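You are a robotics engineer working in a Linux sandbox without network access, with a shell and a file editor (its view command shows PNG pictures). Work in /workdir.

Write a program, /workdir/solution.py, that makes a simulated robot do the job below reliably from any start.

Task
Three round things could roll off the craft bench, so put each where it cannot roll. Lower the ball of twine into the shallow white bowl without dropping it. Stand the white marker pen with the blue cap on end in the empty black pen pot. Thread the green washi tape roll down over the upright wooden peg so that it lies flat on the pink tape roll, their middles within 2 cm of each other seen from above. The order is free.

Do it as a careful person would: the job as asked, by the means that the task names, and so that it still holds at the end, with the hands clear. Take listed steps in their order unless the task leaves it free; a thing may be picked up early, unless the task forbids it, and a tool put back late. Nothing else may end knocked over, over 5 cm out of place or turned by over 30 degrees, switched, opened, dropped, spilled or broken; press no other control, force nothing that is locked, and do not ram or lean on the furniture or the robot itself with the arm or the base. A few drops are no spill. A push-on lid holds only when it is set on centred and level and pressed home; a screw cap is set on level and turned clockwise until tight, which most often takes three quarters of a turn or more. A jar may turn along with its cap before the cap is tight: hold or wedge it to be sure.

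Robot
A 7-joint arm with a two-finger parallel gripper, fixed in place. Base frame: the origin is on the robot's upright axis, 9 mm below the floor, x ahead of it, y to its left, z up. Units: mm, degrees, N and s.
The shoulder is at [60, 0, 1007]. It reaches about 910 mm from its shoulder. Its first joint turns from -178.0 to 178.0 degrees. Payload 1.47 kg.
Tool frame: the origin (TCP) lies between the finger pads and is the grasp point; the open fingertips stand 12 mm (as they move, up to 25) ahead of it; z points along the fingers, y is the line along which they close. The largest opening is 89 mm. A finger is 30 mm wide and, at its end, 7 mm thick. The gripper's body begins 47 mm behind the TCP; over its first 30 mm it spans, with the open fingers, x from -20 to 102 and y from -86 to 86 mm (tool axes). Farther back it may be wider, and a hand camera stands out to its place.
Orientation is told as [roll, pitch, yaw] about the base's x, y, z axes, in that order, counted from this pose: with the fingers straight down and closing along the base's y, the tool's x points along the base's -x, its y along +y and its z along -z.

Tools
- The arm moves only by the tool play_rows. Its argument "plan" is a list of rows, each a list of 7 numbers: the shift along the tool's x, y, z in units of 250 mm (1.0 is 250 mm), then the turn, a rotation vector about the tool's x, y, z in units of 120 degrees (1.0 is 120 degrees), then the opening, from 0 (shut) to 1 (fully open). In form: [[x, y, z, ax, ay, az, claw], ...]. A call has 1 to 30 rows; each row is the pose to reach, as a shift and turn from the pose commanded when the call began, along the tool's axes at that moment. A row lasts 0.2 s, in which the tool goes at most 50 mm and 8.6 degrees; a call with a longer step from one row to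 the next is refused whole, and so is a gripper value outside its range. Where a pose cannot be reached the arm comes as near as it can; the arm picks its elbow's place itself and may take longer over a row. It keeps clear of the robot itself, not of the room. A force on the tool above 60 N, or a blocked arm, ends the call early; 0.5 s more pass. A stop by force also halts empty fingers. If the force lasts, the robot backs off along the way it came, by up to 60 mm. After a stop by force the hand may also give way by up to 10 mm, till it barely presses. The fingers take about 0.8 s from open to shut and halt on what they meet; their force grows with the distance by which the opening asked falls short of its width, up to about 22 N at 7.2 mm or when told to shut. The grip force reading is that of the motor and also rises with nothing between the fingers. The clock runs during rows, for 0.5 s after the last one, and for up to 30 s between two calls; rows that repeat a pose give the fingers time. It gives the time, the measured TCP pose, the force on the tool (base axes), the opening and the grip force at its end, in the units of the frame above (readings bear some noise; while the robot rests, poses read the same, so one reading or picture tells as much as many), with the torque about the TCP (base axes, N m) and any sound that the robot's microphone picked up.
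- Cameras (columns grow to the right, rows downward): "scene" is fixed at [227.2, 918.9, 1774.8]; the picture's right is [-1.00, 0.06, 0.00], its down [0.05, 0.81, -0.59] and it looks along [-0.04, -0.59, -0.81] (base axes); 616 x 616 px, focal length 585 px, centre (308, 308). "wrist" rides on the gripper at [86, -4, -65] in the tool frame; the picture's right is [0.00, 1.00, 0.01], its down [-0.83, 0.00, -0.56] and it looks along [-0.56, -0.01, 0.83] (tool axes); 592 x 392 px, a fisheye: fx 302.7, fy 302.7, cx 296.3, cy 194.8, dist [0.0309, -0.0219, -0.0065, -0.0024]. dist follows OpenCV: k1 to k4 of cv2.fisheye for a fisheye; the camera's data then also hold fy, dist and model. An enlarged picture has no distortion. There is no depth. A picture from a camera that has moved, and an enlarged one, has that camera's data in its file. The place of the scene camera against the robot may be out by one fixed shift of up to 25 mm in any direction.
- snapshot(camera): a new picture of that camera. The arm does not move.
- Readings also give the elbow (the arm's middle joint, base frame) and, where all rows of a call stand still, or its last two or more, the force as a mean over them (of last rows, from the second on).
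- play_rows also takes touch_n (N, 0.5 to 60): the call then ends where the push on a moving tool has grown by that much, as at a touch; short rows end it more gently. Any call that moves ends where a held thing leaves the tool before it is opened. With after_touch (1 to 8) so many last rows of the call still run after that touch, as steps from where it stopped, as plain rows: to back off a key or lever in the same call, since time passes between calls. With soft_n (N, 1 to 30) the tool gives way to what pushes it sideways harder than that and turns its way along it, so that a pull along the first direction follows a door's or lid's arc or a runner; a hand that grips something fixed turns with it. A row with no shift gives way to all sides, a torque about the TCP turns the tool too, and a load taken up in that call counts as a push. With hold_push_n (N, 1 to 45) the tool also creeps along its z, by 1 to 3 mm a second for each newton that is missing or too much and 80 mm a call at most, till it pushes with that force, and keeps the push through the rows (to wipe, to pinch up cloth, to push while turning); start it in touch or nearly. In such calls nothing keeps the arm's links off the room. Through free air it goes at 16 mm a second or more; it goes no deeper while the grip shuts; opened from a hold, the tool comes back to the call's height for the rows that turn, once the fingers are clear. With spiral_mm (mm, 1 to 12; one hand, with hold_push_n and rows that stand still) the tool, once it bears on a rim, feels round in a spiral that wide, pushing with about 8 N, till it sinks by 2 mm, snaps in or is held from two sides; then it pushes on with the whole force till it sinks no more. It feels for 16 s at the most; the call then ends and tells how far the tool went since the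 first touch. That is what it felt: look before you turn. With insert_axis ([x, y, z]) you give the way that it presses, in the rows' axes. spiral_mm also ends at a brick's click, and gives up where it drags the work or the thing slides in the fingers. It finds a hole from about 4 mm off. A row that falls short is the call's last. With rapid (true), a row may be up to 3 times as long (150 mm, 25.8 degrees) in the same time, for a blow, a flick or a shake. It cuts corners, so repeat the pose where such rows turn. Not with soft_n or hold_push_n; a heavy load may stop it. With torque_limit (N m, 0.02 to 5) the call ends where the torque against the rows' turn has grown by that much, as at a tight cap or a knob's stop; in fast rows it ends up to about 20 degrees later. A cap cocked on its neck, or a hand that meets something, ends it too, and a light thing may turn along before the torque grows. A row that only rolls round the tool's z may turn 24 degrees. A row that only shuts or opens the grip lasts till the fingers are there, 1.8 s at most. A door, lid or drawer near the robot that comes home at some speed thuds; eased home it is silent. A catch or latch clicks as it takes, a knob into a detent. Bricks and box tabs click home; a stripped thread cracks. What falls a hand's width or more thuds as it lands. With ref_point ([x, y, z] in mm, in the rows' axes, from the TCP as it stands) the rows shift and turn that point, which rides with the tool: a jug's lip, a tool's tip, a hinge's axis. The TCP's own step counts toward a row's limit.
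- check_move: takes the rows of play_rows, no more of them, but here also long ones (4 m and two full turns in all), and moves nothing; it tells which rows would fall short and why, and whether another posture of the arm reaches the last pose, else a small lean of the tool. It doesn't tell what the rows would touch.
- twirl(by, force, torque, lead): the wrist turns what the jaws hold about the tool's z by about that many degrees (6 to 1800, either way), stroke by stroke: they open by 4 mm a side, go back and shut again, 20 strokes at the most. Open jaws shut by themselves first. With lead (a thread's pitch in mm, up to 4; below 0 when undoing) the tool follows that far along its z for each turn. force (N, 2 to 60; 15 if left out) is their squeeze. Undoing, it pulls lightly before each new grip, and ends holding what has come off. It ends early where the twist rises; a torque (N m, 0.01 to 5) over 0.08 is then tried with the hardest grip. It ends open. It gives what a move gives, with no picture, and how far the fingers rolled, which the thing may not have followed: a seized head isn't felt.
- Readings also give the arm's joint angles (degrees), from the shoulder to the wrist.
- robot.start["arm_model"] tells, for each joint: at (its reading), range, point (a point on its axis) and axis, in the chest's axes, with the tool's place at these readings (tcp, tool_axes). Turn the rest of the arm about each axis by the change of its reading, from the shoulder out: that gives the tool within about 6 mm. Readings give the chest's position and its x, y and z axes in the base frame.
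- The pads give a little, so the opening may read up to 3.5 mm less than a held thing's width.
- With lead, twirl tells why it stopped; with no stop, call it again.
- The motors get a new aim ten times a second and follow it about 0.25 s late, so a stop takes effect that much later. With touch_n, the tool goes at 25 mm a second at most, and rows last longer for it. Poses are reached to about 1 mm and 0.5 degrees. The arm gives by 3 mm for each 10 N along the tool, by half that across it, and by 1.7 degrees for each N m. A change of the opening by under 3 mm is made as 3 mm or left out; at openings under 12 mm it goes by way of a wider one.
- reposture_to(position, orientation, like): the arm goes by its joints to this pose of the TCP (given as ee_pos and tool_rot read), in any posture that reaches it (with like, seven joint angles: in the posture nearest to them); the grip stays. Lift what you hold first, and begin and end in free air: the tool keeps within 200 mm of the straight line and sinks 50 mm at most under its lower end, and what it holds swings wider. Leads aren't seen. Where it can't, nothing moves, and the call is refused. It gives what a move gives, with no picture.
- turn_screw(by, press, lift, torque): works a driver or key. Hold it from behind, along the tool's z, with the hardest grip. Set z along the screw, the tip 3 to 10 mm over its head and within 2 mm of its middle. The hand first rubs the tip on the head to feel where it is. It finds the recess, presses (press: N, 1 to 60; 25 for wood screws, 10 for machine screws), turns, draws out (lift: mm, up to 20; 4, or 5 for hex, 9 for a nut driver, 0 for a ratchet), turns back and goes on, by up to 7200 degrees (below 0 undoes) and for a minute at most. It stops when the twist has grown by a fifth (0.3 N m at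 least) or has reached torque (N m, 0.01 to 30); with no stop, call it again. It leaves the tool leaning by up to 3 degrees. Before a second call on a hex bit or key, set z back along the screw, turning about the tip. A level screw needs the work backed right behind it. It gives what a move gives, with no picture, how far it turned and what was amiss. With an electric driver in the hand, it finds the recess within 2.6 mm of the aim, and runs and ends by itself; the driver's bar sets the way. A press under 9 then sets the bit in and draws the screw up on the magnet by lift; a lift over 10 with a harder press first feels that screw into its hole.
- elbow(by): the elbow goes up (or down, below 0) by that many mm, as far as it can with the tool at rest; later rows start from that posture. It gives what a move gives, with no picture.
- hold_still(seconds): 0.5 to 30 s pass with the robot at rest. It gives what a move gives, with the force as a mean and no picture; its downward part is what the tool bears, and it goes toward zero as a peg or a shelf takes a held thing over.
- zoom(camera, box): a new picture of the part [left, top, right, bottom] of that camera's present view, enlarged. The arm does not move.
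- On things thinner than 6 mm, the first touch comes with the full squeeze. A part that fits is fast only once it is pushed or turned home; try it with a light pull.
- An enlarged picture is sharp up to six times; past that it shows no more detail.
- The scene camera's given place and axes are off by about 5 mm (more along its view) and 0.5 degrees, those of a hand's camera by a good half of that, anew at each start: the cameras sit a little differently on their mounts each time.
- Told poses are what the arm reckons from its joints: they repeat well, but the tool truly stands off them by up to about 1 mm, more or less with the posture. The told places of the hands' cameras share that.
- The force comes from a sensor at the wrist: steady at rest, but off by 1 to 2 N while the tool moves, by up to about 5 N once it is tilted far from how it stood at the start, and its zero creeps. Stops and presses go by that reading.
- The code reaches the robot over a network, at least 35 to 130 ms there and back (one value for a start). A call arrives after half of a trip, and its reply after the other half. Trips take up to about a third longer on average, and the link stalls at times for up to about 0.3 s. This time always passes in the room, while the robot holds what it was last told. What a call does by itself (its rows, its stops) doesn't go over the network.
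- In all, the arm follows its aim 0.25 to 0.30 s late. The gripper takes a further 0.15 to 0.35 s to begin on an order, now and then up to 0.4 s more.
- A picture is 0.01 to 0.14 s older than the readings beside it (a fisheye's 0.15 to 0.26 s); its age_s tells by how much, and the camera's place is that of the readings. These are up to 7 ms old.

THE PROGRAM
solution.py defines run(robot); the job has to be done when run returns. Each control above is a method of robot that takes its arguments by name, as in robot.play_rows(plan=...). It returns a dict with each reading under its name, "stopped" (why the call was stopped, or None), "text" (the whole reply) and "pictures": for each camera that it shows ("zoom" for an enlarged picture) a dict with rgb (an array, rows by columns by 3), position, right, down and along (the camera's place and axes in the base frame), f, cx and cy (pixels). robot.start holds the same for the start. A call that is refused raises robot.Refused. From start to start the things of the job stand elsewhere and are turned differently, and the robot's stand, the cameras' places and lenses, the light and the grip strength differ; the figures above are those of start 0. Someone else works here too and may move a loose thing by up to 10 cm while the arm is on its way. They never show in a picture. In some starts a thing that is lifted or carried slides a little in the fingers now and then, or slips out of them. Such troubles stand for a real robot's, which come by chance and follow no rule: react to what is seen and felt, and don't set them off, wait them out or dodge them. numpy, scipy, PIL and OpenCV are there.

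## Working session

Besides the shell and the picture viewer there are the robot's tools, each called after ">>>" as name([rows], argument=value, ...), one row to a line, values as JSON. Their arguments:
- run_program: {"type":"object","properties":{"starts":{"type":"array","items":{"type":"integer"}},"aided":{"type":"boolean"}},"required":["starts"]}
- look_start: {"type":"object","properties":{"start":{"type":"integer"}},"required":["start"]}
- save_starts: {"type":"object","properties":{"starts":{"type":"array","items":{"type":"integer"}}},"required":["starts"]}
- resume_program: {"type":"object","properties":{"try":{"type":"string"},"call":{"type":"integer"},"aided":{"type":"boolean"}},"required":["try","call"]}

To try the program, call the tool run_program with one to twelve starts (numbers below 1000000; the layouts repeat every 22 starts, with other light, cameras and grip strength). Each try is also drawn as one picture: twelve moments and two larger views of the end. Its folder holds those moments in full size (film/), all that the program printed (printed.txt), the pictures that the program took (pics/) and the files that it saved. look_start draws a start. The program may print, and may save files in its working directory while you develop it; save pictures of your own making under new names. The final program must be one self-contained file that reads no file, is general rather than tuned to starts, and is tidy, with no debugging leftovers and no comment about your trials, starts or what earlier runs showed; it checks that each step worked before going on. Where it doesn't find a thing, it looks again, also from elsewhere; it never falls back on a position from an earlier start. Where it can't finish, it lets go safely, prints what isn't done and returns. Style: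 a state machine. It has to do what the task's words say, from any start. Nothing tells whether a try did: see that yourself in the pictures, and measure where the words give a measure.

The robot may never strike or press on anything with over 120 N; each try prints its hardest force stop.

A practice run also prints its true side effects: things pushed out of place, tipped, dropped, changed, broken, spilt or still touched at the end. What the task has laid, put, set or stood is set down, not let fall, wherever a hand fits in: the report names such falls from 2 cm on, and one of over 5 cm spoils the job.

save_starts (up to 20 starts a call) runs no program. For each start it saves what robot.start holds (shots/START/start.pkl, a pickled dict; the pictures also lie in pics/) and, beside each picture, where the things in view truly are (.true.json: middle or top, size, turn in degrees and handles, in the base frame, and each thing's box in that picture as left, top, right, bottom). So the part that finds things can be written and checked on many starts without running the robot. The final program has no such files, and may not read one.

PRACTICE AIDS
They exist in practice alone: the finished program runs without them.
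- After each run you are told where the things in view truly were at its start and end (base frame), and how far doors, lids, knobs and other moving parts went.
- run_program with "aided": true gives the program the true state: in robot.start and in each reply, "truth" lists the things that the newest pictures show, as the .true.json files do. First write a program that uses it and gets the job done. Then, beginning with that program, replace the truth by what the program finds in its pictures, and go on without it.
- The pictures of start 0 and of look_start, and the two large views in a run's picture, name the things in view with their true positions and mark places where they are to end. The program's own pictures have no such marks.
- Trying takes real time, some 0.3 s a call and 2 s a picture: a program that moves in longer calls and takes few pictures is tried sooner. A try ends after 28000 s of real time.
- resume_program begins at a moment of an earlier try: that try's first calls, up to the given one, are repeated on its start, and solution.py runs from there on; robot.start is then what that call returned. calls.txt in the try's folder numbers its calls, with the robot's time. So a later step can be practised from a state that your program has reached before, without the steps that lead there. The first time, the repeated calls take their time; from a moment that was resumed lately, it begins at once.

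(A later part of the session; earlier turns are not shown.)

```bash
cd /workdir && ls && cat build.sh && wc -l parts/*.py && cat parts/p1.py
```

```text
__pycache__
build.sh
dev
parts
pics
runs
shots
solution.py
start0
view
#!/bin/bash
# ./build.sh [dev]: joins parts/p*.py into solution.py; with dev, appends the logger
cd /workdir; cat parts/p?.py > solution.py; [ "$1" = dev ] && cat dev/logger.py >> solution.py; python3 -m py_compile solution.py && wc -l solution.py
  169 parts/p1.py
  426 parts/p2.py
  242 parts/p3.py
  583 parts/p4.py
 1420 total
"""Put the twine in the bowl, the marker in the pen pot and the green tape roll on the peg.

Things are found and measured by fitting their outlines in enlarged pictures of the hand camera.
A state machine then takes each thing, carries it, sets it down by touch and checks the result.
Lengths are in mm and angles in degrees.
"""
from collections import Counter
from copy import copy
from dataclasses import dataclass, replace
from enum import Enum, auto
from itertools import product

import cv2
import numpy as np
from scipy import ndimage
from scipy.optimize import least_squares
from scipy.spatial import ConvexHull, cKDTree
from scipy.spatial.transform import Rotation

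# ---------------------------------------------------------------- geometry

UP = np.array([0.0, 0.0, 1.0])
TOOL_DOWN = np.diag([-1.0, 1.0, -1.0])
SHOULDER = np.array([60.0, 0.0, 0.0])
REACH = (280.0, 950.0)
FULL_OPENING = 89.0
FINGER_HALF_WIDTH = 15.0


def sin(degrees):
    return np.sin(np.radians(degrees))


def cos(degrees):
    return np.cos(np.radians(degrees))


def wrap(degrees):
    return (degrees + 180.0) % 360.0 - 180.0


def unit(v):
    return v / np.maximum(np.linalg.norm(v, axis=-1, keepdims=True), 1e-9)


def heading(azimuth):
    return np.array([cos(azimuth), sin(azimuth), 0.0])


def azimuth_of(v):
    return float(np.degrees(np.arctan2(v[1], v[0])))


def bearing(point):
    """The direction in which a point lies from the shoulder."""
    return azimuth_of(point - SHOULDER)


def apart(a, b):
    """The distance between two points, seen from above."""
    return float(np.hypot(a[0] - b[0], a[1] - b[1]))


def at_height(point, z):
    return np.array([point[0], point[1], z], float)


def turn(vector):
    return Rotation.from_rotvec(vector, degrees=True).as_matrix()


def frame(azimuth, tilt):
    """Axes with a level y, whose z leans from straight down toward the azimuth by tilt."""
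    z = heading(azimuth) * sin(tilt) - UP * cos(tilt)
    x = heading(azimuth) * cos(tilt) + UP * sin(tilt)
    return np.column_stack([x, np.cross(z, x), z])


@dataclass(frozen=True, eq=False)
class Pose:
    """A place with three axes, which are the columns of `axes`."""
    point: np.ndarray
    axes: np.ndarray

    def place(self, points):
        return self.point + points @ self.axes.T

    def then(self, other):
        return Pose(self.place(other.point), self.axes @ other.axes)

    def inverse(self):
        return Pose(-self.point @ self.axes, self.axes.T)

    def shifted(self, by):
        return Pose(self.point + by, self.axes)


@dataclass(frozen=True, eq=False)
class Aim:
    """A tool pose whose fingers close level. The azimuth is that of the camera's side."""
    point: np.ndarray
    azimuth: float
    tilt: float

    @property
    def pose(self):
        return Pose(self.point, frame(self.azimuth, self.tilt))

    def shifted(self, by):
        return replace(self, point=self.point + by)

    def at_height(self, z):
        return replace(self, point=at_height(self.point, z))


def aim_with(tool_point, place, azimuth, tilt):
    """The aim that brings a point which rides with the tool to a place."""
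    return Aim(place - frame(azimuth, tilt) @ tool_point, azimuth, tilt)


def steps_along(route, stride, swing=6.0):
    """Aims at most a stride and a swing apart that lead in straight lines through the route."""
    steps = []
    for a, b in zip(route, route[1:]):
        way, twist, tilt = b.point - a.point, wrap(b.azimuth - a.azimuth), b.tilt - a.tilt
        count = int(np.ceil(max(np.linalg.norm(way) / stride, np.hypot(twist, tilt) / swing, 1)))
        steps += [Aim(a.point + way * t, a.azimuth + twist * t, a.tilt + tilt * t)
                  for t in np.arange(1, count + 1) / count]
    return steps


def revolve(*profile, count=40):
    """Points on rings about z, one ring for each (radius, height)."""
    a = np.arange(count) * 360.0 / count
    return np.vstack([np.column_stack([r * cos(a), r * sin(a), np.full(count, float(h))])
                      for r, h in profile])


def corners(xs, ys, zs):
    return np.array(list(product(xs, ys, zs)), float)


def fingertip(opening):
    """How far the fingertips stand ahead of the TCP; they swing on parallel links."""
    return float(np.sqrt(54.7 ** 2 - (opening / 2 - 9.5) ** 2) - 30.0)


def jaw_parts(opening):
    """Convex pieces of the two fingers and their links, in tool axes."""
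    y, z = opening / 2, fingertip(opening)
    plate = corners((-16, 16), (y, y + 7), (z - 40, z))
    back = corners((-8, 8), (y + 5, y + 14), (z - 50, z - 8))
    outline = [(y + 2, z - 42), (y + 17, z - 42), (y + 42, z - 78), (y + 40, z - 86), (16, -52)]
    links = np.array([(x, a, b) for x in (-13, 13) for a, b in outline])
    return [part * [1, side, 1] for side in (-1, 1) for part in (plate, back, links)]


def wrist_parts(mount):
    """Convex pieces of the gripper's body, its camera and the wrist, in tool axes."""
    camera = mount.place(corners((-15, 15), (-15, 15), (-32, 0)))
    return [np.vstack([corners((-24, 24), (-52, 52), [-47]), corners((-38, 38), (-52, 52), [-160])]),
            corners((-57, -30), (-18, 18), (-126, -84)),
            np.vstack([camera, corners([30], (-6, 6), (-135, -118))]),
            revolve((45, -160), (55, -195), (115, -215), (122, -290), count=12)]


PALM = corners((-26, 26), (-52, 52), (-80, -47))
```

```bash
cd /workdir && cat parts/p2.py
```

```text
# ---------------------------------------------------------------- pictures

def ramp(values, low, high):
    return np.clip((values - low) / (high - low), 0, 1).astype(np.float32)


def colour_layers(rgb):
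    """How strongly each pixel shows each colour, with the bench top taken as white."""
    log = np.log(cv2.GaussianBlur(rgb.astype(np.float32), (0, 0), 0.9) + 8)
    light, red, yellow = log.mean(2), log[..., 0] - log[..., 1], log[..., 1] - log[..., 2]
    r, y, l = (cv2.blur(a, (5, 5))[::3, ::3].ravel() for a in (red, yellow, light))
    bins = np.linspace(-0.25, 0.25, 51)
    counts = np.histogram2d(r, y, (bins, bins), weights=np.exp(4 * (l - l.max())))[0]
    i, j = np.unravel_index(ndimage.gaussian_filter(counts, 1.2).argmax(), counts.shape)
    white = np.argsort(np.hypot(r - bins[i] - 0.005, y - bins[j] - 0.005))[:len(r) // 8]
    red, yellow = red - np.median(r[white]), yellow - np.median(y[white])
    light = light - np.median(l[white])
    vivid = np.hypot(red, yellow)
    layers = {
        "free": np.ones_like(light),
        "light": light,
        "white": ramp(light, -0.5, -0.3) * ramp(-vivid, -0.08, -0.04),
        "black": ramp(-light, 0.35, 1.05) * ramp(-vivid, -0.35, -0.18),
        "green": ramp(np.minimum(-red, yellow), 0.04, 0.2),
        "blue": ramp(np.minimum(-yellow, 0.25 - 2 * red), 0.08, 0.32),
        "pink": ramp(np.minimum(red - yellow, 1.5 * red), 0.08, 0.3) * ramp(-red, -0.8, -0.6),
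        "tan": ramp(np.minimum(yellow, 2.5 * red + 0.03), 0.05, 0.19),
        "china": np.clip(6 * (red + yellow), -0.8, 0.8) * ramp(-vivid, -0.2, -0.1) + 2 * light,
    }
    layers["painted"] = np.max([layers["green"], layers["blue"], ramp(red - yellow, 0.2, 0.4)], 0)
    return layers


def camera_pose(picture):
    return Pose(np.array(picture["position"], float),
                np.column_stack([picture["right"], picture["down"], picture["along"]]))


class View:
    """An undistorted picture with its camera's place; `free` marks what the hand doesn't cover."""

    def __init__(self, picture, tool=None):
        self.rgb = np.asarray(picture["rgb"])
        self.camera = camera_pose(picture)
        self.tool = tool
        self.f = float(picture["f"])
        self.middle = np.array([picture["cx"], picture["cy"]], float) - 0.5
        self.layers = colour_layers(self.rgb)

    def depth(self, points):
        return np.maximum((points - self.camera.point) @ self.camera.axes[:, 2], 5.0)

    def project(self, points):
        across = (points - self.camera.point) @ self.camera.axes[:, :2]
        return self.middle + self.f * across / self.depth(points)[..., None]

    def rays(self, pixels):
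        across = (pixels - self.middle) / self.f
        return unit(across @ self.camera.axes[:, :2].T + self.camera.axes[:, 2])

    def on_level(self, pixels, level):
        rays = self.rays(pixels)
        return self.camera.point + rays * (level - self.camera.point[2]) / rays[:, 2:]

    def sample(self, layer, pixels):
        count = pixels.size // 2
        grid = np.resize(pixels.astype(np.float32), (count // 512 + 1, 512, 2))
        border = cv2.BORDER_CONSTANT if layer == "free" else cv2.BORDER_REPLICATE
        values = cv2.remap(self.layers[layer], grid, None, cv2.INTER_LINEAR, borderMode=border)
        return values.ravel()[:count].reshape(pixels.shape[:-1])

    def share(self, layer, points):
        """How much of a colour those of the points show that aren't hidden."""
        pixels = self.project(points)
        free = self.sample("free", pixels)
        return float(np.sum(self.sample(layer, pixels) * free) / max(free.sum(), 1))

    def cover(self, points):
        """Mark the outline of a convex body as hidden."""
        hull = cv2.convexHull(np.round(self.project(points)).astype(np.int32))
        cv2.fillConvexPoly(self.layers["free"], hull, 0.0)


def shared_details(first, second):
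    """The pixels at which two views show the same details."""
    sift = cv2.SIFT_create(contrastThreshold=0.02)
    (keys_a, codes_a), (keys_b, codes_b) = (
        sift.detectAndCompute(cv2.cvtColor(v.rgb, cv2.COLOR_RGB2GRAY), v.layers["free"].astype(np.uint8))
        for v in (first, second))
    matches = cv2.BFMatcher(crossCheck=True).match(codes_a, codes_b) if keys_a and keys_b else []
    return (np.reshape([keys_a[m.queryIdx].pt for m in matches], (-1, 2)) - 0.25,
            np.reshape([keys_b[m.trainIdx].pt for m in matches], (-1, 2)) - 0.25)


def detail_heights(first, second, pixels_a, pixels_b):
    """The height at which each pair of rays meets, or nan where the two pass each other by."""
    a, b = first.rays(pixels_a), second.rays(pixels_b)
    base, normal = second.camera.point - first.camera.point, np.cross(a, b)
    drop = -a[:, 2] * np.sum(np.cross(base, b) * normal, 1) / np.maximum(np.sum(normal ** 2, 1), 1e-9)
    meet = (np.abs(unit(normal) @ base) < 7) & (drop > 250) & (drop < 750)
    return np.where(meet, first.camera.point[2] - drop, np.nan)


# ---------------------------------------------------------------- things

@dataclass(frozen=True, eq=False)
class Outline:
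    """A convex piece whose border shows as an edge in one colour layer."""
    shape: np.ndarray
    layer: str
    sign: int = 1               # -1 where the colour lies outside the border
    cut_at: float = np.inf      # the height at which the piece runs on with no edge


@dataclass(frozen=True, eq=False)
class Kind:
    """A round thing's look. Its shapes are in units of its radius and its length."""
    name: str
    radius: float               # a usual size, from which the search spreads
    length: float
    outlines: tuple
    rings: tuple = ()           # circles by which it is spotted: (radius, height, colour layer)
    stretch: float = 0.01       # how freely the length varies against the radius


TWINE = Kind("ball of twine", 36.5, 70.0,
             (Outline(revolve((0.62, 0), (0.82, 0.07), (0.94, 0.22), (1, 0.5), (0.94, 0.78),
                              (0.82, 0.93), (0.62, 1)), "tan"),),
             ((1, 0.5, "tan"),))
BOWL = Kind("white bowl", 49.5, 35.0, (Outline(revolve((1, 0.95)), "china"),), ((1, 0.95, "china"),))
PEN = Kind("marker pen", 9.0, 135.0,
           (Outline(revolve((1, 0.66), (0.95, 0.975), (0.65, 1)), "blue", cut_at=0.66),
            Outline(revolve((0.92, 0), (0.92, 0.055)), "blue", cut_at=0.055)))
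POT = Kind("pen pot", 40.0, 98.0,
           (Outline(revolve((0.97, 0), (1, 0.95), (1, 0.99)), "black"),),
           ((1, 1, "black"), (0.97, 0.03, "black")), 0.02)
ROLL = Kind("green tape roll", 22.0, 15.0,
            (Outline(revolve((1, 0), (1, 1)), "green"), Outline(revolve((0.72, 1)), "green", -1)),
            ((1, 0.7, "green"),))
PINK = Kind("pink tape roll", 22.0, 15.0, (Outline(revolve((1, 0), (1, 1)), "pink"),), ((1, 0.7, "pink"),))
PEG = Kind("wooden peg", 9.0, 120.0,
           (Outline(revolve((1, 0.45), (1, 0.93), (0.5, 1)), "tan", cut_at=0.45),), stretch=0.15)
PAD = np.array([(side * (11.7 + (4 - inset) * cos(a)), y, z)
                for y, inset in ((44.5, 0.4), (46.5, 0), (50.7, 0)) for side in (-1, 1)
                for a in (0, 30, 60, 90) for z in (8 + (4 - inset) * sin(a), -13)])
OPEN_FINGERS = Kind("fingers", 1.0, 1.0,
                    tuple(Outline(PAD * [1, side, 1], "light", -1, -13) for side in (-1, 1)))


@dataclass(frozen=True, eq=False)
class Solid:
    """A thing in space: its own z runs from its foot along its length."""
    kind: Kind
    foot: np.ndarray
    axes: np.ndarray
    radius: float
    length: float
    score: float = 0.0

    @property
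    def axis(self):
        return self.axes[:, 2]

    @property
    def centre(self):
        return self.foot + self.axis * self.length / 2

    @property
    def top(self):
        return self.foot + self.axis * self.length

    @property
    def lying(self):
        return abs(self.axis[2]) < 0.7

    @property
    def extent(self):
        return max(self.radius, self.length / 2)

    def place(self, shape):
        return self.foot + (shape * [self.radius, self.radius, self.length]) @ self.axes.T

    def moved(self, pose):
        return replace(self, foot=pose.place(self.foot), axes=pose.axes @ self.axes)

    def turned_to(self, axes):
        return replace(self, foot=self.centre - axes[:, 2] * self.length / 2, axes=axes)

    def surface(self):
        rings = [(1, h) for h in np.linspace(0, 1, 2 + int(self.length / 10))]
        return self.place(revolve(*rings, (0.5, 0), (0.5, 1), count=8 + int(self.radius / 2)))

    def changed(self, by):
        """Shifted (3), turned about its centre (2), scaled (1) and stretched (1), in its own axes."""
        axes = self.axes @ turn([by[3], by[4], 0])
        foot = self.centre + self.axes @ by[:3] - axes[:, 2] * self.length / 2
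        return replace(self, foot=foot, axes=axes, radius=self.radius * np.exp(by[5]),
                       length=self.length * np.exp(by[5] + by[6]))


def outline_edges(view, solid, outline, reach):
    """Points along one outline, their normals, the way to the nearest edge and its strength."""
    shape, layer, sign = outline.shape, outline.layer, outline.sign
    pixels = view.project(solid.place(shape))
    hull = cv2.convexHull(pixels.astype(np.float32), returnPoints=False).ravel()
    hull = np.append(hull, hull[0])
    run = np.append(0, np.cumsum(np.linalg.norm(np.diff(pixels[hull], axis=0), axis=1)))
    count = int(np.clip(run[-1] / 3, 12, 160))
    stops = (np.arange(count) + 0.5) * run[-1] / count
    points = np.column_stack([np.interp(stops, run, shape[hull, k]) for k in range(3)])
    side = np.clip(np.searchsorted(run, stops), 1, len(hull) - 1)
    normals = unit(pixels[hull[side]] - pixels[hull[side - 1]])[:, ::-1] * [1, -1]
    spots = view.project(solid.place(points))
    normals *= np.sign(np.sum(normals * (spots - spots.mean(0))))
    size = float(np.median(view.depth(solid.place(points)))) / view.f
    step = max(0.5, 0.15 / size, reach / size / 24)
    span = max(reach / size, 2.5)
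    offsets = np.arange(-np.ceil(span / step) - 4, np.ceil(span / step) + 5) * step
    lines = spots[:, None] + normals[:, None] * offsets[:, None]
    slope = -sign * 5 * ndimage.gaussian_filter1d(view.sample(layer, lines), 2, axis=1, order=1)
    free = ndimage.minimum_filter1d(view.sample("free", lines), 9, axis=1) > 0.9
    slope *= free
    best = np.argmax(slope[:, 1:-1] * np.exp(-(offsets[1:-1] / span) ** 2), 1) + 1
    before, peak, after = (slope[np.arange(count), best + k] for k in (-1, 0, 1))
    refine = np.clip((after - before) / np.maximum(2 * (2 * peak - before - after), 1e-6), -1, 1)
    edged = np.abs(points[:, 2] - outline.cut_at) > 1e-6
    seen = edged & free[:, len(offsets) // 2]
    way = (offsets[best] + refine * step) * size
    return points[seen], normals[seen] * size, way[seen], ramp(peak, 0.08, 0.25)[seen], size, edged.sum()


def fit(solid, views, slack, reaches=(10, 6, 4, 2.5, 1.5, 1.5)):
    """Move a solid onto its edges in the views. `slack` tells how far each of its values may go.

    The score of the result is the share of its outline that lies on edges."""
    slack = np.asarray(slack, float)
    state, score = np.zeros(7), 0.0
    for reach in reaches:
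        now = solid.changed(state * slack)
        nudged = [solid.changed((state + 0.01 * e) * slack) for e in np.eye(7)]
        normal, pull, hits, total = np.eye(7), -state, 0.0, 0.0
        for view, outline in product(views, solid.kind.outlines):
            points, normals, way, strength, size, count = outline_edges(view, now, outline, reach)
            total += max(len(points), 0.4 * count)
            if len(points) == 0:
                continue
            spots = view.project(now.place(points))
            slopes = np.column_stack([np.sum((view.project(n.place(points)) - spots) * normals, 1) / 0.01
                                      for n in nudged])
            weights = strength / (1 + (way / max(0.5 * reach, size)) ** 2) ** 2 / (1 + size) ** 2
            normal += slopes.T @ (slopes * weights[:, None])
            pull = pull + slopes.T @ (way * weights)
            hits += np.sum(strength * (np.abs(way) < 0.5 + size + 0.02 * solid.radius))
        state = np.clip(state + np.linalg.solve(normal, pull), -4, 4)
        score = hits / max(total, 1)
    return replace(solid.changed(state * slack), score=float(score))


GRID = 2.0
GOOD_FIT = 0.55


def grid_points(middle, half, z):
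    """A level grid of points around a place."""
    steps = np.arange(-half, half + 1, GRID)
    x, y = np.meshgrid(middle[0] + steps, middle[1] + steps)
    return np.dstack([x, y, np.full_like(x, z)])


def in_reach(points):
    out = np.linalg.norm((points - SHOULDER)[..., :2], axis=-1)
    return (out > REACH[0]) & (out < REACH[1])


def ring_response(view, layer, grid, radius):
    """For each point of the grid, how well the colour ends on a circle around it."""
    pixels = view.project(grid)
    top = cv2.GaussianBlur(view.sample(layer, pixels), (0, 0), 1.0)
    free = cv2.erode(view.sample("free", pixels), np.ones((3, 3)))
    down, right = np.gradient(top)
    scale = free / (np.hypot(down, right) + 0.03)
    steps = np.arange(-int(radius / GRID) - 2, int(radius / GRID) + 3) * GRID
    x, y = np.meshgrid(steps, steps)
    ring = np.exp(-((np.hypot(x, y) - radius) / GRID) ** 2)
    ring /= -ring.sum() * radius
    return cv2.filter2D(right * scale, -1, ring * x) + cv2.filter2D(down * scale, -1, ring * y)


def ring_guesses(kind, view, level, middle, half):
    """Likely places of a thing that stands on the level."""
    scales = np.linspace(0.84, 1.16, 2 + int(kind.radius / 8))
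    grid = grid_points(middle, half, level)
    maps = np.array([np.mean([ring_response(view, layer, grid + UP * h * kind.length * s, r * kind.radius * s)
                              for r, h, layer in kind.rings], 0) for s in scales])
    best = maps.max(0) * in_reach(grid)
    peaks = np.argwhere((best == ndimage.maximum_filter(best, 21)) & (best > 0.22))
    for i, j in sorted(peaks, key=lambda p: -best[tuple(p)])[:3]:
        s = scales[maps[:, i, j].argmax()]
        yield Solid(kind, grid[i, j], np.eye(3), kind.radius * s, kind.length * s, float(best[i, j]))


def pen_guesses(view, level, middle, half):
    """Likely places of the lying marker: a blue cap with a small blue end in line with it."""
    grid = grid_points(middle, half, level + PEN.radius)
    pixels = view.project(grid)
    labels, count = ndimage.label(view.sample("blue", pixels) * view.sample("free", pixels) * in_reach(grid) > 0.4)
    blobs = [grid[labels == k] for k in range(1, count + 1)]
    for cap, end in product(blobs, blobs):
        if 400 < len(cap) * GRID ** 2 < 1800 and 25 < len(end) * GRID ** 2 < 450:
            line = cap.mean(0) - end.mean(0)
            length = np.linalg.norm(line) / 0.8
            long_way = np.linalg.eigh(np.cov(cap.T))[1][:, 2]
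            if 100 < length < 170 and abs(long_way @ unit(line)) > cos(20):
                yield Solid(PEN, end.mean(0) - 0.03 * line, frame(azimuth_of(line), 90),
                            length * PEN.radius / PEN.length, length, 1.0)


def showing(views, solid):
    """The views that show most of the solid."""
    points = np.vstack([solid.place(outline.shape) for outline in solid.kind.outlines])
    return [v for v in views if v.sample("free", v.project(points)).mean() > 0.7]


def settle(solid, views, rise=1.0):
    """Fit a thing that rests on a level, on its end or on its side."""
    slack = (rise, 8, 8, 10, 0) if solid.lying else (8, 8, rise, 0, 0)
    return fit(solid, showing(views, solid), (*slack, 0.06, solid.kind.stretch))


def find_again(solid, views):
    """Fit a resting thing whose size and height are known."""
    return fit(solid, views, (0.3, 6, 6, 5, 0, 0, 0) if solid.lying else (6, 6, 0.3, 0, 0, 0, 0))


def best_of(solids):
    """The best fitting solid of a likely size, or None if none fits."""
    good = [s for s in solids if s.score > GOOD_FIT and 0.76 < s.radius / s.kind.radius < 1.3]
    return max(good, key=lambda s: s.score, default=None)


def candidates(kind, views, level, middle=None, half=420):
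    """Fits at all places that look like the thing, around `middle` or under each camera."""
    guesses = []
    for view in views:
        area = (view.camera.point if middle is None else middle, half)
        guesses += pen_guesses(view, level, *area) if kind is PEN else ring_guesses(kind, view, level, *area)
    distinct = []
    for guess in sorted(guesses, key=lambda g: -g.score):
        if all(apart(guess.centre, other.centre) > 6 for other in distinct):
            distinct.append(guess)
    tipped = [guess.turned_to(frame(azimuth, 90))
              for guess in distinct[:3] for azimuth in (0, 45, 90, 135) if kind is TWINE]
    fits = [(settle(guess, views), guess.score) for guess in distinct[:10] + tipped]
    return [replace(found, score=min(found.score, 2 * likeness)) for found, likeness in fits]


def peg_through(pink, views, level):
    """The peg that stands in the pink roll's hole."""
    foot = at_height(pink.centre, level)
    return best_of(settle(Solid(PEG, foot, np.eye(3), PEG.radius, length), views)
                   for length in np.linspace(0.8, 1.2, 5) * PEG.length)


def clutter_points(views, level, known):
    """Points that fill the other coloured things on the bench, carved out of the views."""
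    floor = grid_points(SHOULDER, REACH[1], level)[::3, ::3]
    floor = floor[in_reach(floor)]
    heights, tops = np.arange(10, 130, 10), np.zeros(len(floor))
    for height in heights:
        seen, painted = np.zeros((2, len(floor)))
        for view in views:
            pixels = view.project(floor + UP * height)
            free = view.sample("free", pixels) > 0.5
            seen += free
            painted += free & (view.sample("painted", pixels) > 0.3)
        tops[(seen >= 2) & (painted == seen)] = height
    points = np.vstack([floor[tops >= height] + UP * height for height in heights])
    own = cKDTree(np.vstack([solid.surface()[:, :2] for solid in known] + [SHOULDER[:2]]))
    return points[own.query(points[:, :2])[0] > 14]


# ---------------------------------------------------------------- calibration

def remount(views, mount):
    for view in views:
        view.camera = view.tool.then(mount)


def mount_by_fingers(views, mount):
    """Shift the camera's mount so that the open fingers show where they are known to be."""
    view = copy(views[0])
    view.layers = colour_layers(np.max([v.rgb for v in views], 0))
    view.camera = mount
    fingers = fit(Solid(OPEN_FINGERS, np.zeros(3), np.eye(3), 1, 1), [view], (5, 5, 5, 0, 0, 0, 0),
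                  (12, 8, 6, 4, 3, 2, 1.5, 1, 1))
    return mount.shifted(-fingers.foot) if fingers.score > GOOD_FIT else mount


def calibrate(views, mount):
    """The hand camera's true mount and the bench's height, from a row of overlapping views."""
    mount = mount_by_fingers(views, mount)
    remount(views, mount)
    pairs = [(a, b, *shared_details(a, b)) for a, b in zip(views, views[1:])]
    heights = [detail_heights(*pair) for pair in pairs]
    every = np.concatenate(heights)
    support = (np.abs(every[:, None] - every) < 4).sum(1)
    if support.max(initial=0) < 25:
        return mount, None
    level = every[support.argmax()]
    flat = [(a, b, p[np.abs(h - level) < 8], q[np.abs(h - level) < 8])
            for (a, b, p, q), h in zip(pairs, heights)]

    def turned(values):
        return Pose(np.zeros(3), turn(values[:3])).then(mount)

    def gaps(values):
        remount(views, turned(values))
        return np.concatenate([3 * values[:3]] + [(a.on_level(p, values[3]) - b.on_level(q, values[3])).ravel()
                                                  for a, b, p, q in flat])

    values = least_squares(gaps, [0, 0, 0, level], loss="cauchy", f_scale=0.7).x
    mount = mount_by_fingers(views, turned(values))
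    remount(views, mount)
    return mount, float(values[3])
```

```bash
cd /workdir && cat parts/p3.py
```

```text
# ---------------------------------------------------------------- arm, camera and surroundings

class Hitch(Exception):
    """A step didn't go as planned."""


def tool_pose(reading):
    turned = Rotation.from_euler("xyz", reading["tool_rot"], degrees=True).as_matrix()
    return Pose(np.array(reading["ee_pos"], float), turned @ TOOL_DOWN)


class Chain:
    """The arm's joints, for working out postures before they are asked for."""
    EASY_RANGE = np.array([(-165, 165), (-60, 105), (-165, 165), (47, 174), (-145, 145), (-85, 150), (-165, 165)])
    STRETCHED = 42.0        # the elbow's angle from which the arm has no reach to spare

    def __init__(self, start):
        model = start["arm_model"]
        chest = Pose(np.array(start["chest position"]), np.array(start["chest axes"]).T)
        self.at = np.array(model["at"])
        self.axes = np.array(model["axis"]) @ chest.axes.T
        self.points = chest.place(np.array(model["point"]))
        self.tool = chest.then(Pose(np.array(model["tcp"]), np.array(model["tool_axes"]).T))

    def links(self, angles):
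        """How the link behind each joint has moved from where the model tells it."""
        links = [Pose(np.zeros(3), np.eye(3))]
        for point, turned in zip(self.points, turn(self.axes * (angles - self.at)[:, None])):
            links.append(links[-1].then(Pose(point - turned @ point, turned)))
        return links[1:]

    def pose(self, angles):
        return self.links(angles)[-1].then(self.tool)

    def solve(self, goal, angles):
        """Angles near the given ones that reach a pose with the third joint unchanged, or None."""
        angles = np.array(angles, float)
        for _ in range(30):
            links = self.links(angles)
            tool = links[-1].then(self.tool)
            miss = np.append((goal.point - tool.point) / 300,
                             Rotation.from_matrix(goal.axes @ tool.axes.T).as_rotvec())
            if np.abs(miss).max() < 1e-3:
                return angles if angles[3] > self.STRETCHED else None
            axes = np.array([link.axes @ axis for link, axis in zip(links, self.axes)])
            points = np.array([link.place(point) for link, point in zip(links, self.points)])
            slopes = np.vstack([np.cross(axes, tool.point - points).T / 300, axes.T]) * (np.arange(7) != 2)
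            step = slopes.T @ np.linalg.solve(slopes @ slopes.T + 3e-4 * np.eye(6), miss)
            angles += np.degrees(step) / max(1.0, np.abs(step).max() / 0.4)
        return None

    def is_easy(self, angles):
        """Whether a posture has room in all joints and keeps the wrist off the robot's column."""
        return (angles is not None and apart(self.links(angles)[4].place(self.points[4]), SHOULDER) > 170
                and np.all((angles > self.EASY_RANGE[:, 0]) & (angles < self.EASY_RANGE[:, 1])))

    def posture(self, route):
        """Angles with the elbow up for the first aim, from which all aims are easy to reach, or None."""
        first, choices = route[0], []
        twist = wrap(first.azimuth - bearing(first.point))
        for roll, bend in ((0, 50), (0, -40), (80, 50), (-80, 50)):
            run = [self.solve(first.pose, [bearing(first.point), 10, 0, 110, roll, bend, -twist - roll])]
            if run[0] is None:
                continue
            run[0] = wrap(run[0])
            for aim in steps_along(route, 70):
                run.append(self.solve(aim.pose, run[-1]) if self.is_easy(run[-1]) else None)
            if self.is_easy(run[-1]):
                choices.append((max(abs(angles[4]) + abs(angles[6]) / 2 for angles in run), run[0]))
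        return min(choices, key=lambda choice: choice[0])[1] if choices else None


class Arm:
    """Moves the tool and keeps the newest reading."""

    def __init__(self, robot):
        self.robot = robot
        self.chain = Chain(robot.start)
        self.reading = robot.start
        self.asked_opening = FULL_OPENING

    @property
    def pose(self):
        return tool_pose(self.reading)

    @property
    def aim(self):
        axes = self.pose.axes
        return Aim(self.pose.point, azimuth_of(axes[:, 1]) + 90, azimuth_of((-axes[2, 2], axes[2, 0])))

    @property
    def angles(self):
        return np.array(self.reading["joint angles"], float)

    @property
    def opening(self):
        return float(np.clip(self.reading["opening"], 0, FULL_OPENING))

    def call(self, control, **arguments):
        try:
            return getattr(self.robot, control)(**arguments)
        except self.robot.Refused as refusal:
            raise Hitch(f"{control} was refused: {refusal}") from refusal

    def rows(self, aims):
        back = self.pose.inverse()
        moves = [back.then(aim.pose) for aim in aims]
        return [[*(m.point / 250).tolist(), *(Rotation.from_matrix(m.axes).as_rotvec(degrees=True) / 120).tolist(),
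                 self.asked_opening / FULL_OPENING] for m in moves]

    def follow(self, aims, **options):
        for first in range(0, len(aims), 30):
            self.reading = self.call("play_rows", plan=self.rows(aims[first:first + 30]), **options)
            if self.reading["stopped"]:
                break

    def check_arrival(self, pose):
        miss = pose.inverse().then(self.pose)
        if self.reading["stopped"] or np.linalg.norm(miss.point) > 8 or np.trace(miss.axes) < 1 + 2 * cos(5):
            raise Hitch(f"the arm didn't get there ({self.reading['stopped'] or 'it fell short'})")

    def check_reach(self, *route):
        if "fall short" in self.call("check_move", plan=self.rows(steps_along([self.aim, *route], 40)))["text"]:
            raise Hitch("the way down is out of reach")

    def move(self, *route, stride=25.0):
        """Go in straight lines through free air."""
        self.follow(steps_along([self.aim, *route], stride) + [route[-1]] * 2)
        self.check_arrival(route[-1].pose)

    def lower(self, z, stride, force):
        """Go straight down to a height; tell whether a touch ended the way."""
        goal = self.aim.at_height(z)
        self.follow(steps_along([self.aim, goal], stride) + [goal], touch_n=force)
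        if not self.reading["stopped"]:
            self.check_arrival(goal.pose)
        return bool(self.reading["stopped"])

    def swing(self, pose, angles):
        """Go by the joints through free air."""
        turned = Rotation.from_matrix(pose.axes @ TOOL_DOWN).as_euler("xyz", degrees=True)
        self.reading = self.call("reposture_to", position=pose.point.tolist(), orientation=turned.tolist(),
                                 like=angles.tolist())
        self.check_arrival(pose)

    def rest(self, seconds=0.5):
        self.reading = self.call("hold_still", seconds=seconds)

    def grip(self, opening):
        self.asked_opening = float(np.clip(opening, 0, FULL_OPENING))
        row = [0.0] * 6 + [self.asked_opening / FULL_OPENING]
        self.reading = self.call("play_rows", plan=[row] * 4)


class Eye:
    """The hand camera."""

    def __init__(self, arm):
        self.arm = arm
        self.lens = arm.robot.start["pictures"]["wrist"]
        self.told_mount = arm.pose.inverse().then(camera_pose(self.lens))
        self.mount = self.told_mount
        self.size = np.array(np.shape(self.lens["rgb"])[1::-1])

    def aim_from(self, azimuth, out, z, lean=0.0):
        """The aim that has the camera at a place about the shoulder, with free sight down and outward."""
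        along = self.mount.axes[:, 2]
        place = SHOULDER + heading(azimuth) * out + UP * z
        return aim_with(self.mount.point, place, azimuth, azimuth_of((along[2], -along[0])) - 10 + lean)

    def enlarge(self, box, load):
        picture = self.arm.call("zoom", camera="wrist", box=[int(v) for v in box])["pictures"]["zoom"]
        view = View(picture, camera_pose(picture).then(self.told_mount.inverse()))
        remount([view], self.mount)
        for part in jaw_parts(self.arm.opening) + [PALM] + ([load.solid.surface()] if load else []):
            view.cover(view.tool.place(part))
        return view

    def wide(self, load=None):
        return self.enlarge(np.tile(self.size, 2) * [0.16, 0, 0.84, 0.84], load)

    def close(self, point, radius, load=None):
        """A view of the ball of space about a point."""
        ball = point + radius * revolve(*[(cos(a), sin(a)) for a in range(-75, 76, 25)], count=16)
        rays = unit(self.arm.pose.then(self.mount).inverse().place(ball))
        angle = np.minimum(np.arccos(rays[:, 2]), 1.2)
        bent = angle * np.polyval([*self.lens["dist"][::-1], 1], angle ** 2)
        pixels = unit(rays[:, :2]) * bent[:, None] * self.lens["f"] + [self.lens["cx"], self.lens["cy"]]
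        low = np.clip(pixels.min(0), self.size * [0.1, 0], self.size * [0.7, 0.8])
        return self.enlarge([*low, *np.clip(pixels.max(0), low + 60, self.size * [0.9, 1])], load)


class Surroundings:
    """The bench and the points on it that convex parts, which ride with the tool, have to keep clear of."""
    RISES = (0, 40, 90, 150)
    ARCHES = (0, 4, 11, 19, 28)
    SAFE_GAP = 24.0

    def __init__(self, level, points, parts):
        self.level, self.points, self.body = level, points, np.vstack(parts)
        hulls = [np.unique(ConvexHull(part).equations.round(4), axis=0) for part in parts]
        self.planes, self.firsts = np.vstack(hulls), np.cumsum([0] + [len(hull) for hull in hulls[:-1]])

    def gap(self, poses):
        """The least gap to the points at these poses of the tool."""
        gap = 100.0
        for pose in poses:
            local = pose.inverse().place(self.points)
            local = local[np.all((local > self.body.min(0) - 40) & (local < self.body.max(0) + 40), 1)]
            if len(local):
                outside = self.planes[:, :3] @ local.T + self.planes[:, 3:]
                gap = min(gap, np.maximum.reduceat(outside, self.firsts).min())
        return gap

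    def swing_gap(self, chain, start, end):
        """The least gap on a joint move; one that sags or bulges far counts as tight."""
        count = 2 + int(np.max(np.abs(end - start) / [2.5, 2.5, 4, 3, 6, 6, 8]))
        poses = [chain.pose(angles) for angles in np.linspace(start, end, count)]
        path = np.array([pose.point for pose in poses])
        sag = min(path[0, 2], path[-1, 2]) - path[:, 2].min()
        bulge = np.linalg.norm(path - np.linspace(path[0], path[-1], count), axis=1).max()
        headroom = min(pose.place(self.body)[:, 2].min() for pose in poses) - self.level
        return min(self.gap(poses), headroom, self.SAFE_GAP + 35 - sag, self.SAFE_GAP + 170 - bulge)

    def route(self, chain, start, goal):
        """The lowest clear way between two postures: a straight rise, joint moves and a straight descent."""
        leaving, arriving = ({rise: chain.solve(chain.pose(end).shifted(UP * rise), end) if rise else end
                              for rise in self.RISES} for end in (start, goal))
        ways = []
        for up, arch, down in sorted(product(self.RISES, self.ARCHES, self.RISES), key=lambda w: sum(w) + 10 * w[1]):
            a, b = leaving[up], arriving[down]
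            if a is not None and b is not None:
                stops = [(a + b) / 2 - arch * (np.arange(7) == 1), b] if arch else [b]
                ways.append((min(self.swing_gap(chain, *leg) for leg in zip([a, *stops], stops)), up, stops, down))
                if ways[-1][0] >= self.SAFE_GAP:
                    break
        gap, *way = max(ways, key=lambda entry: entry[0])
        if gap < 5:
            raise Hitch("there is no clear way")
        return way
```

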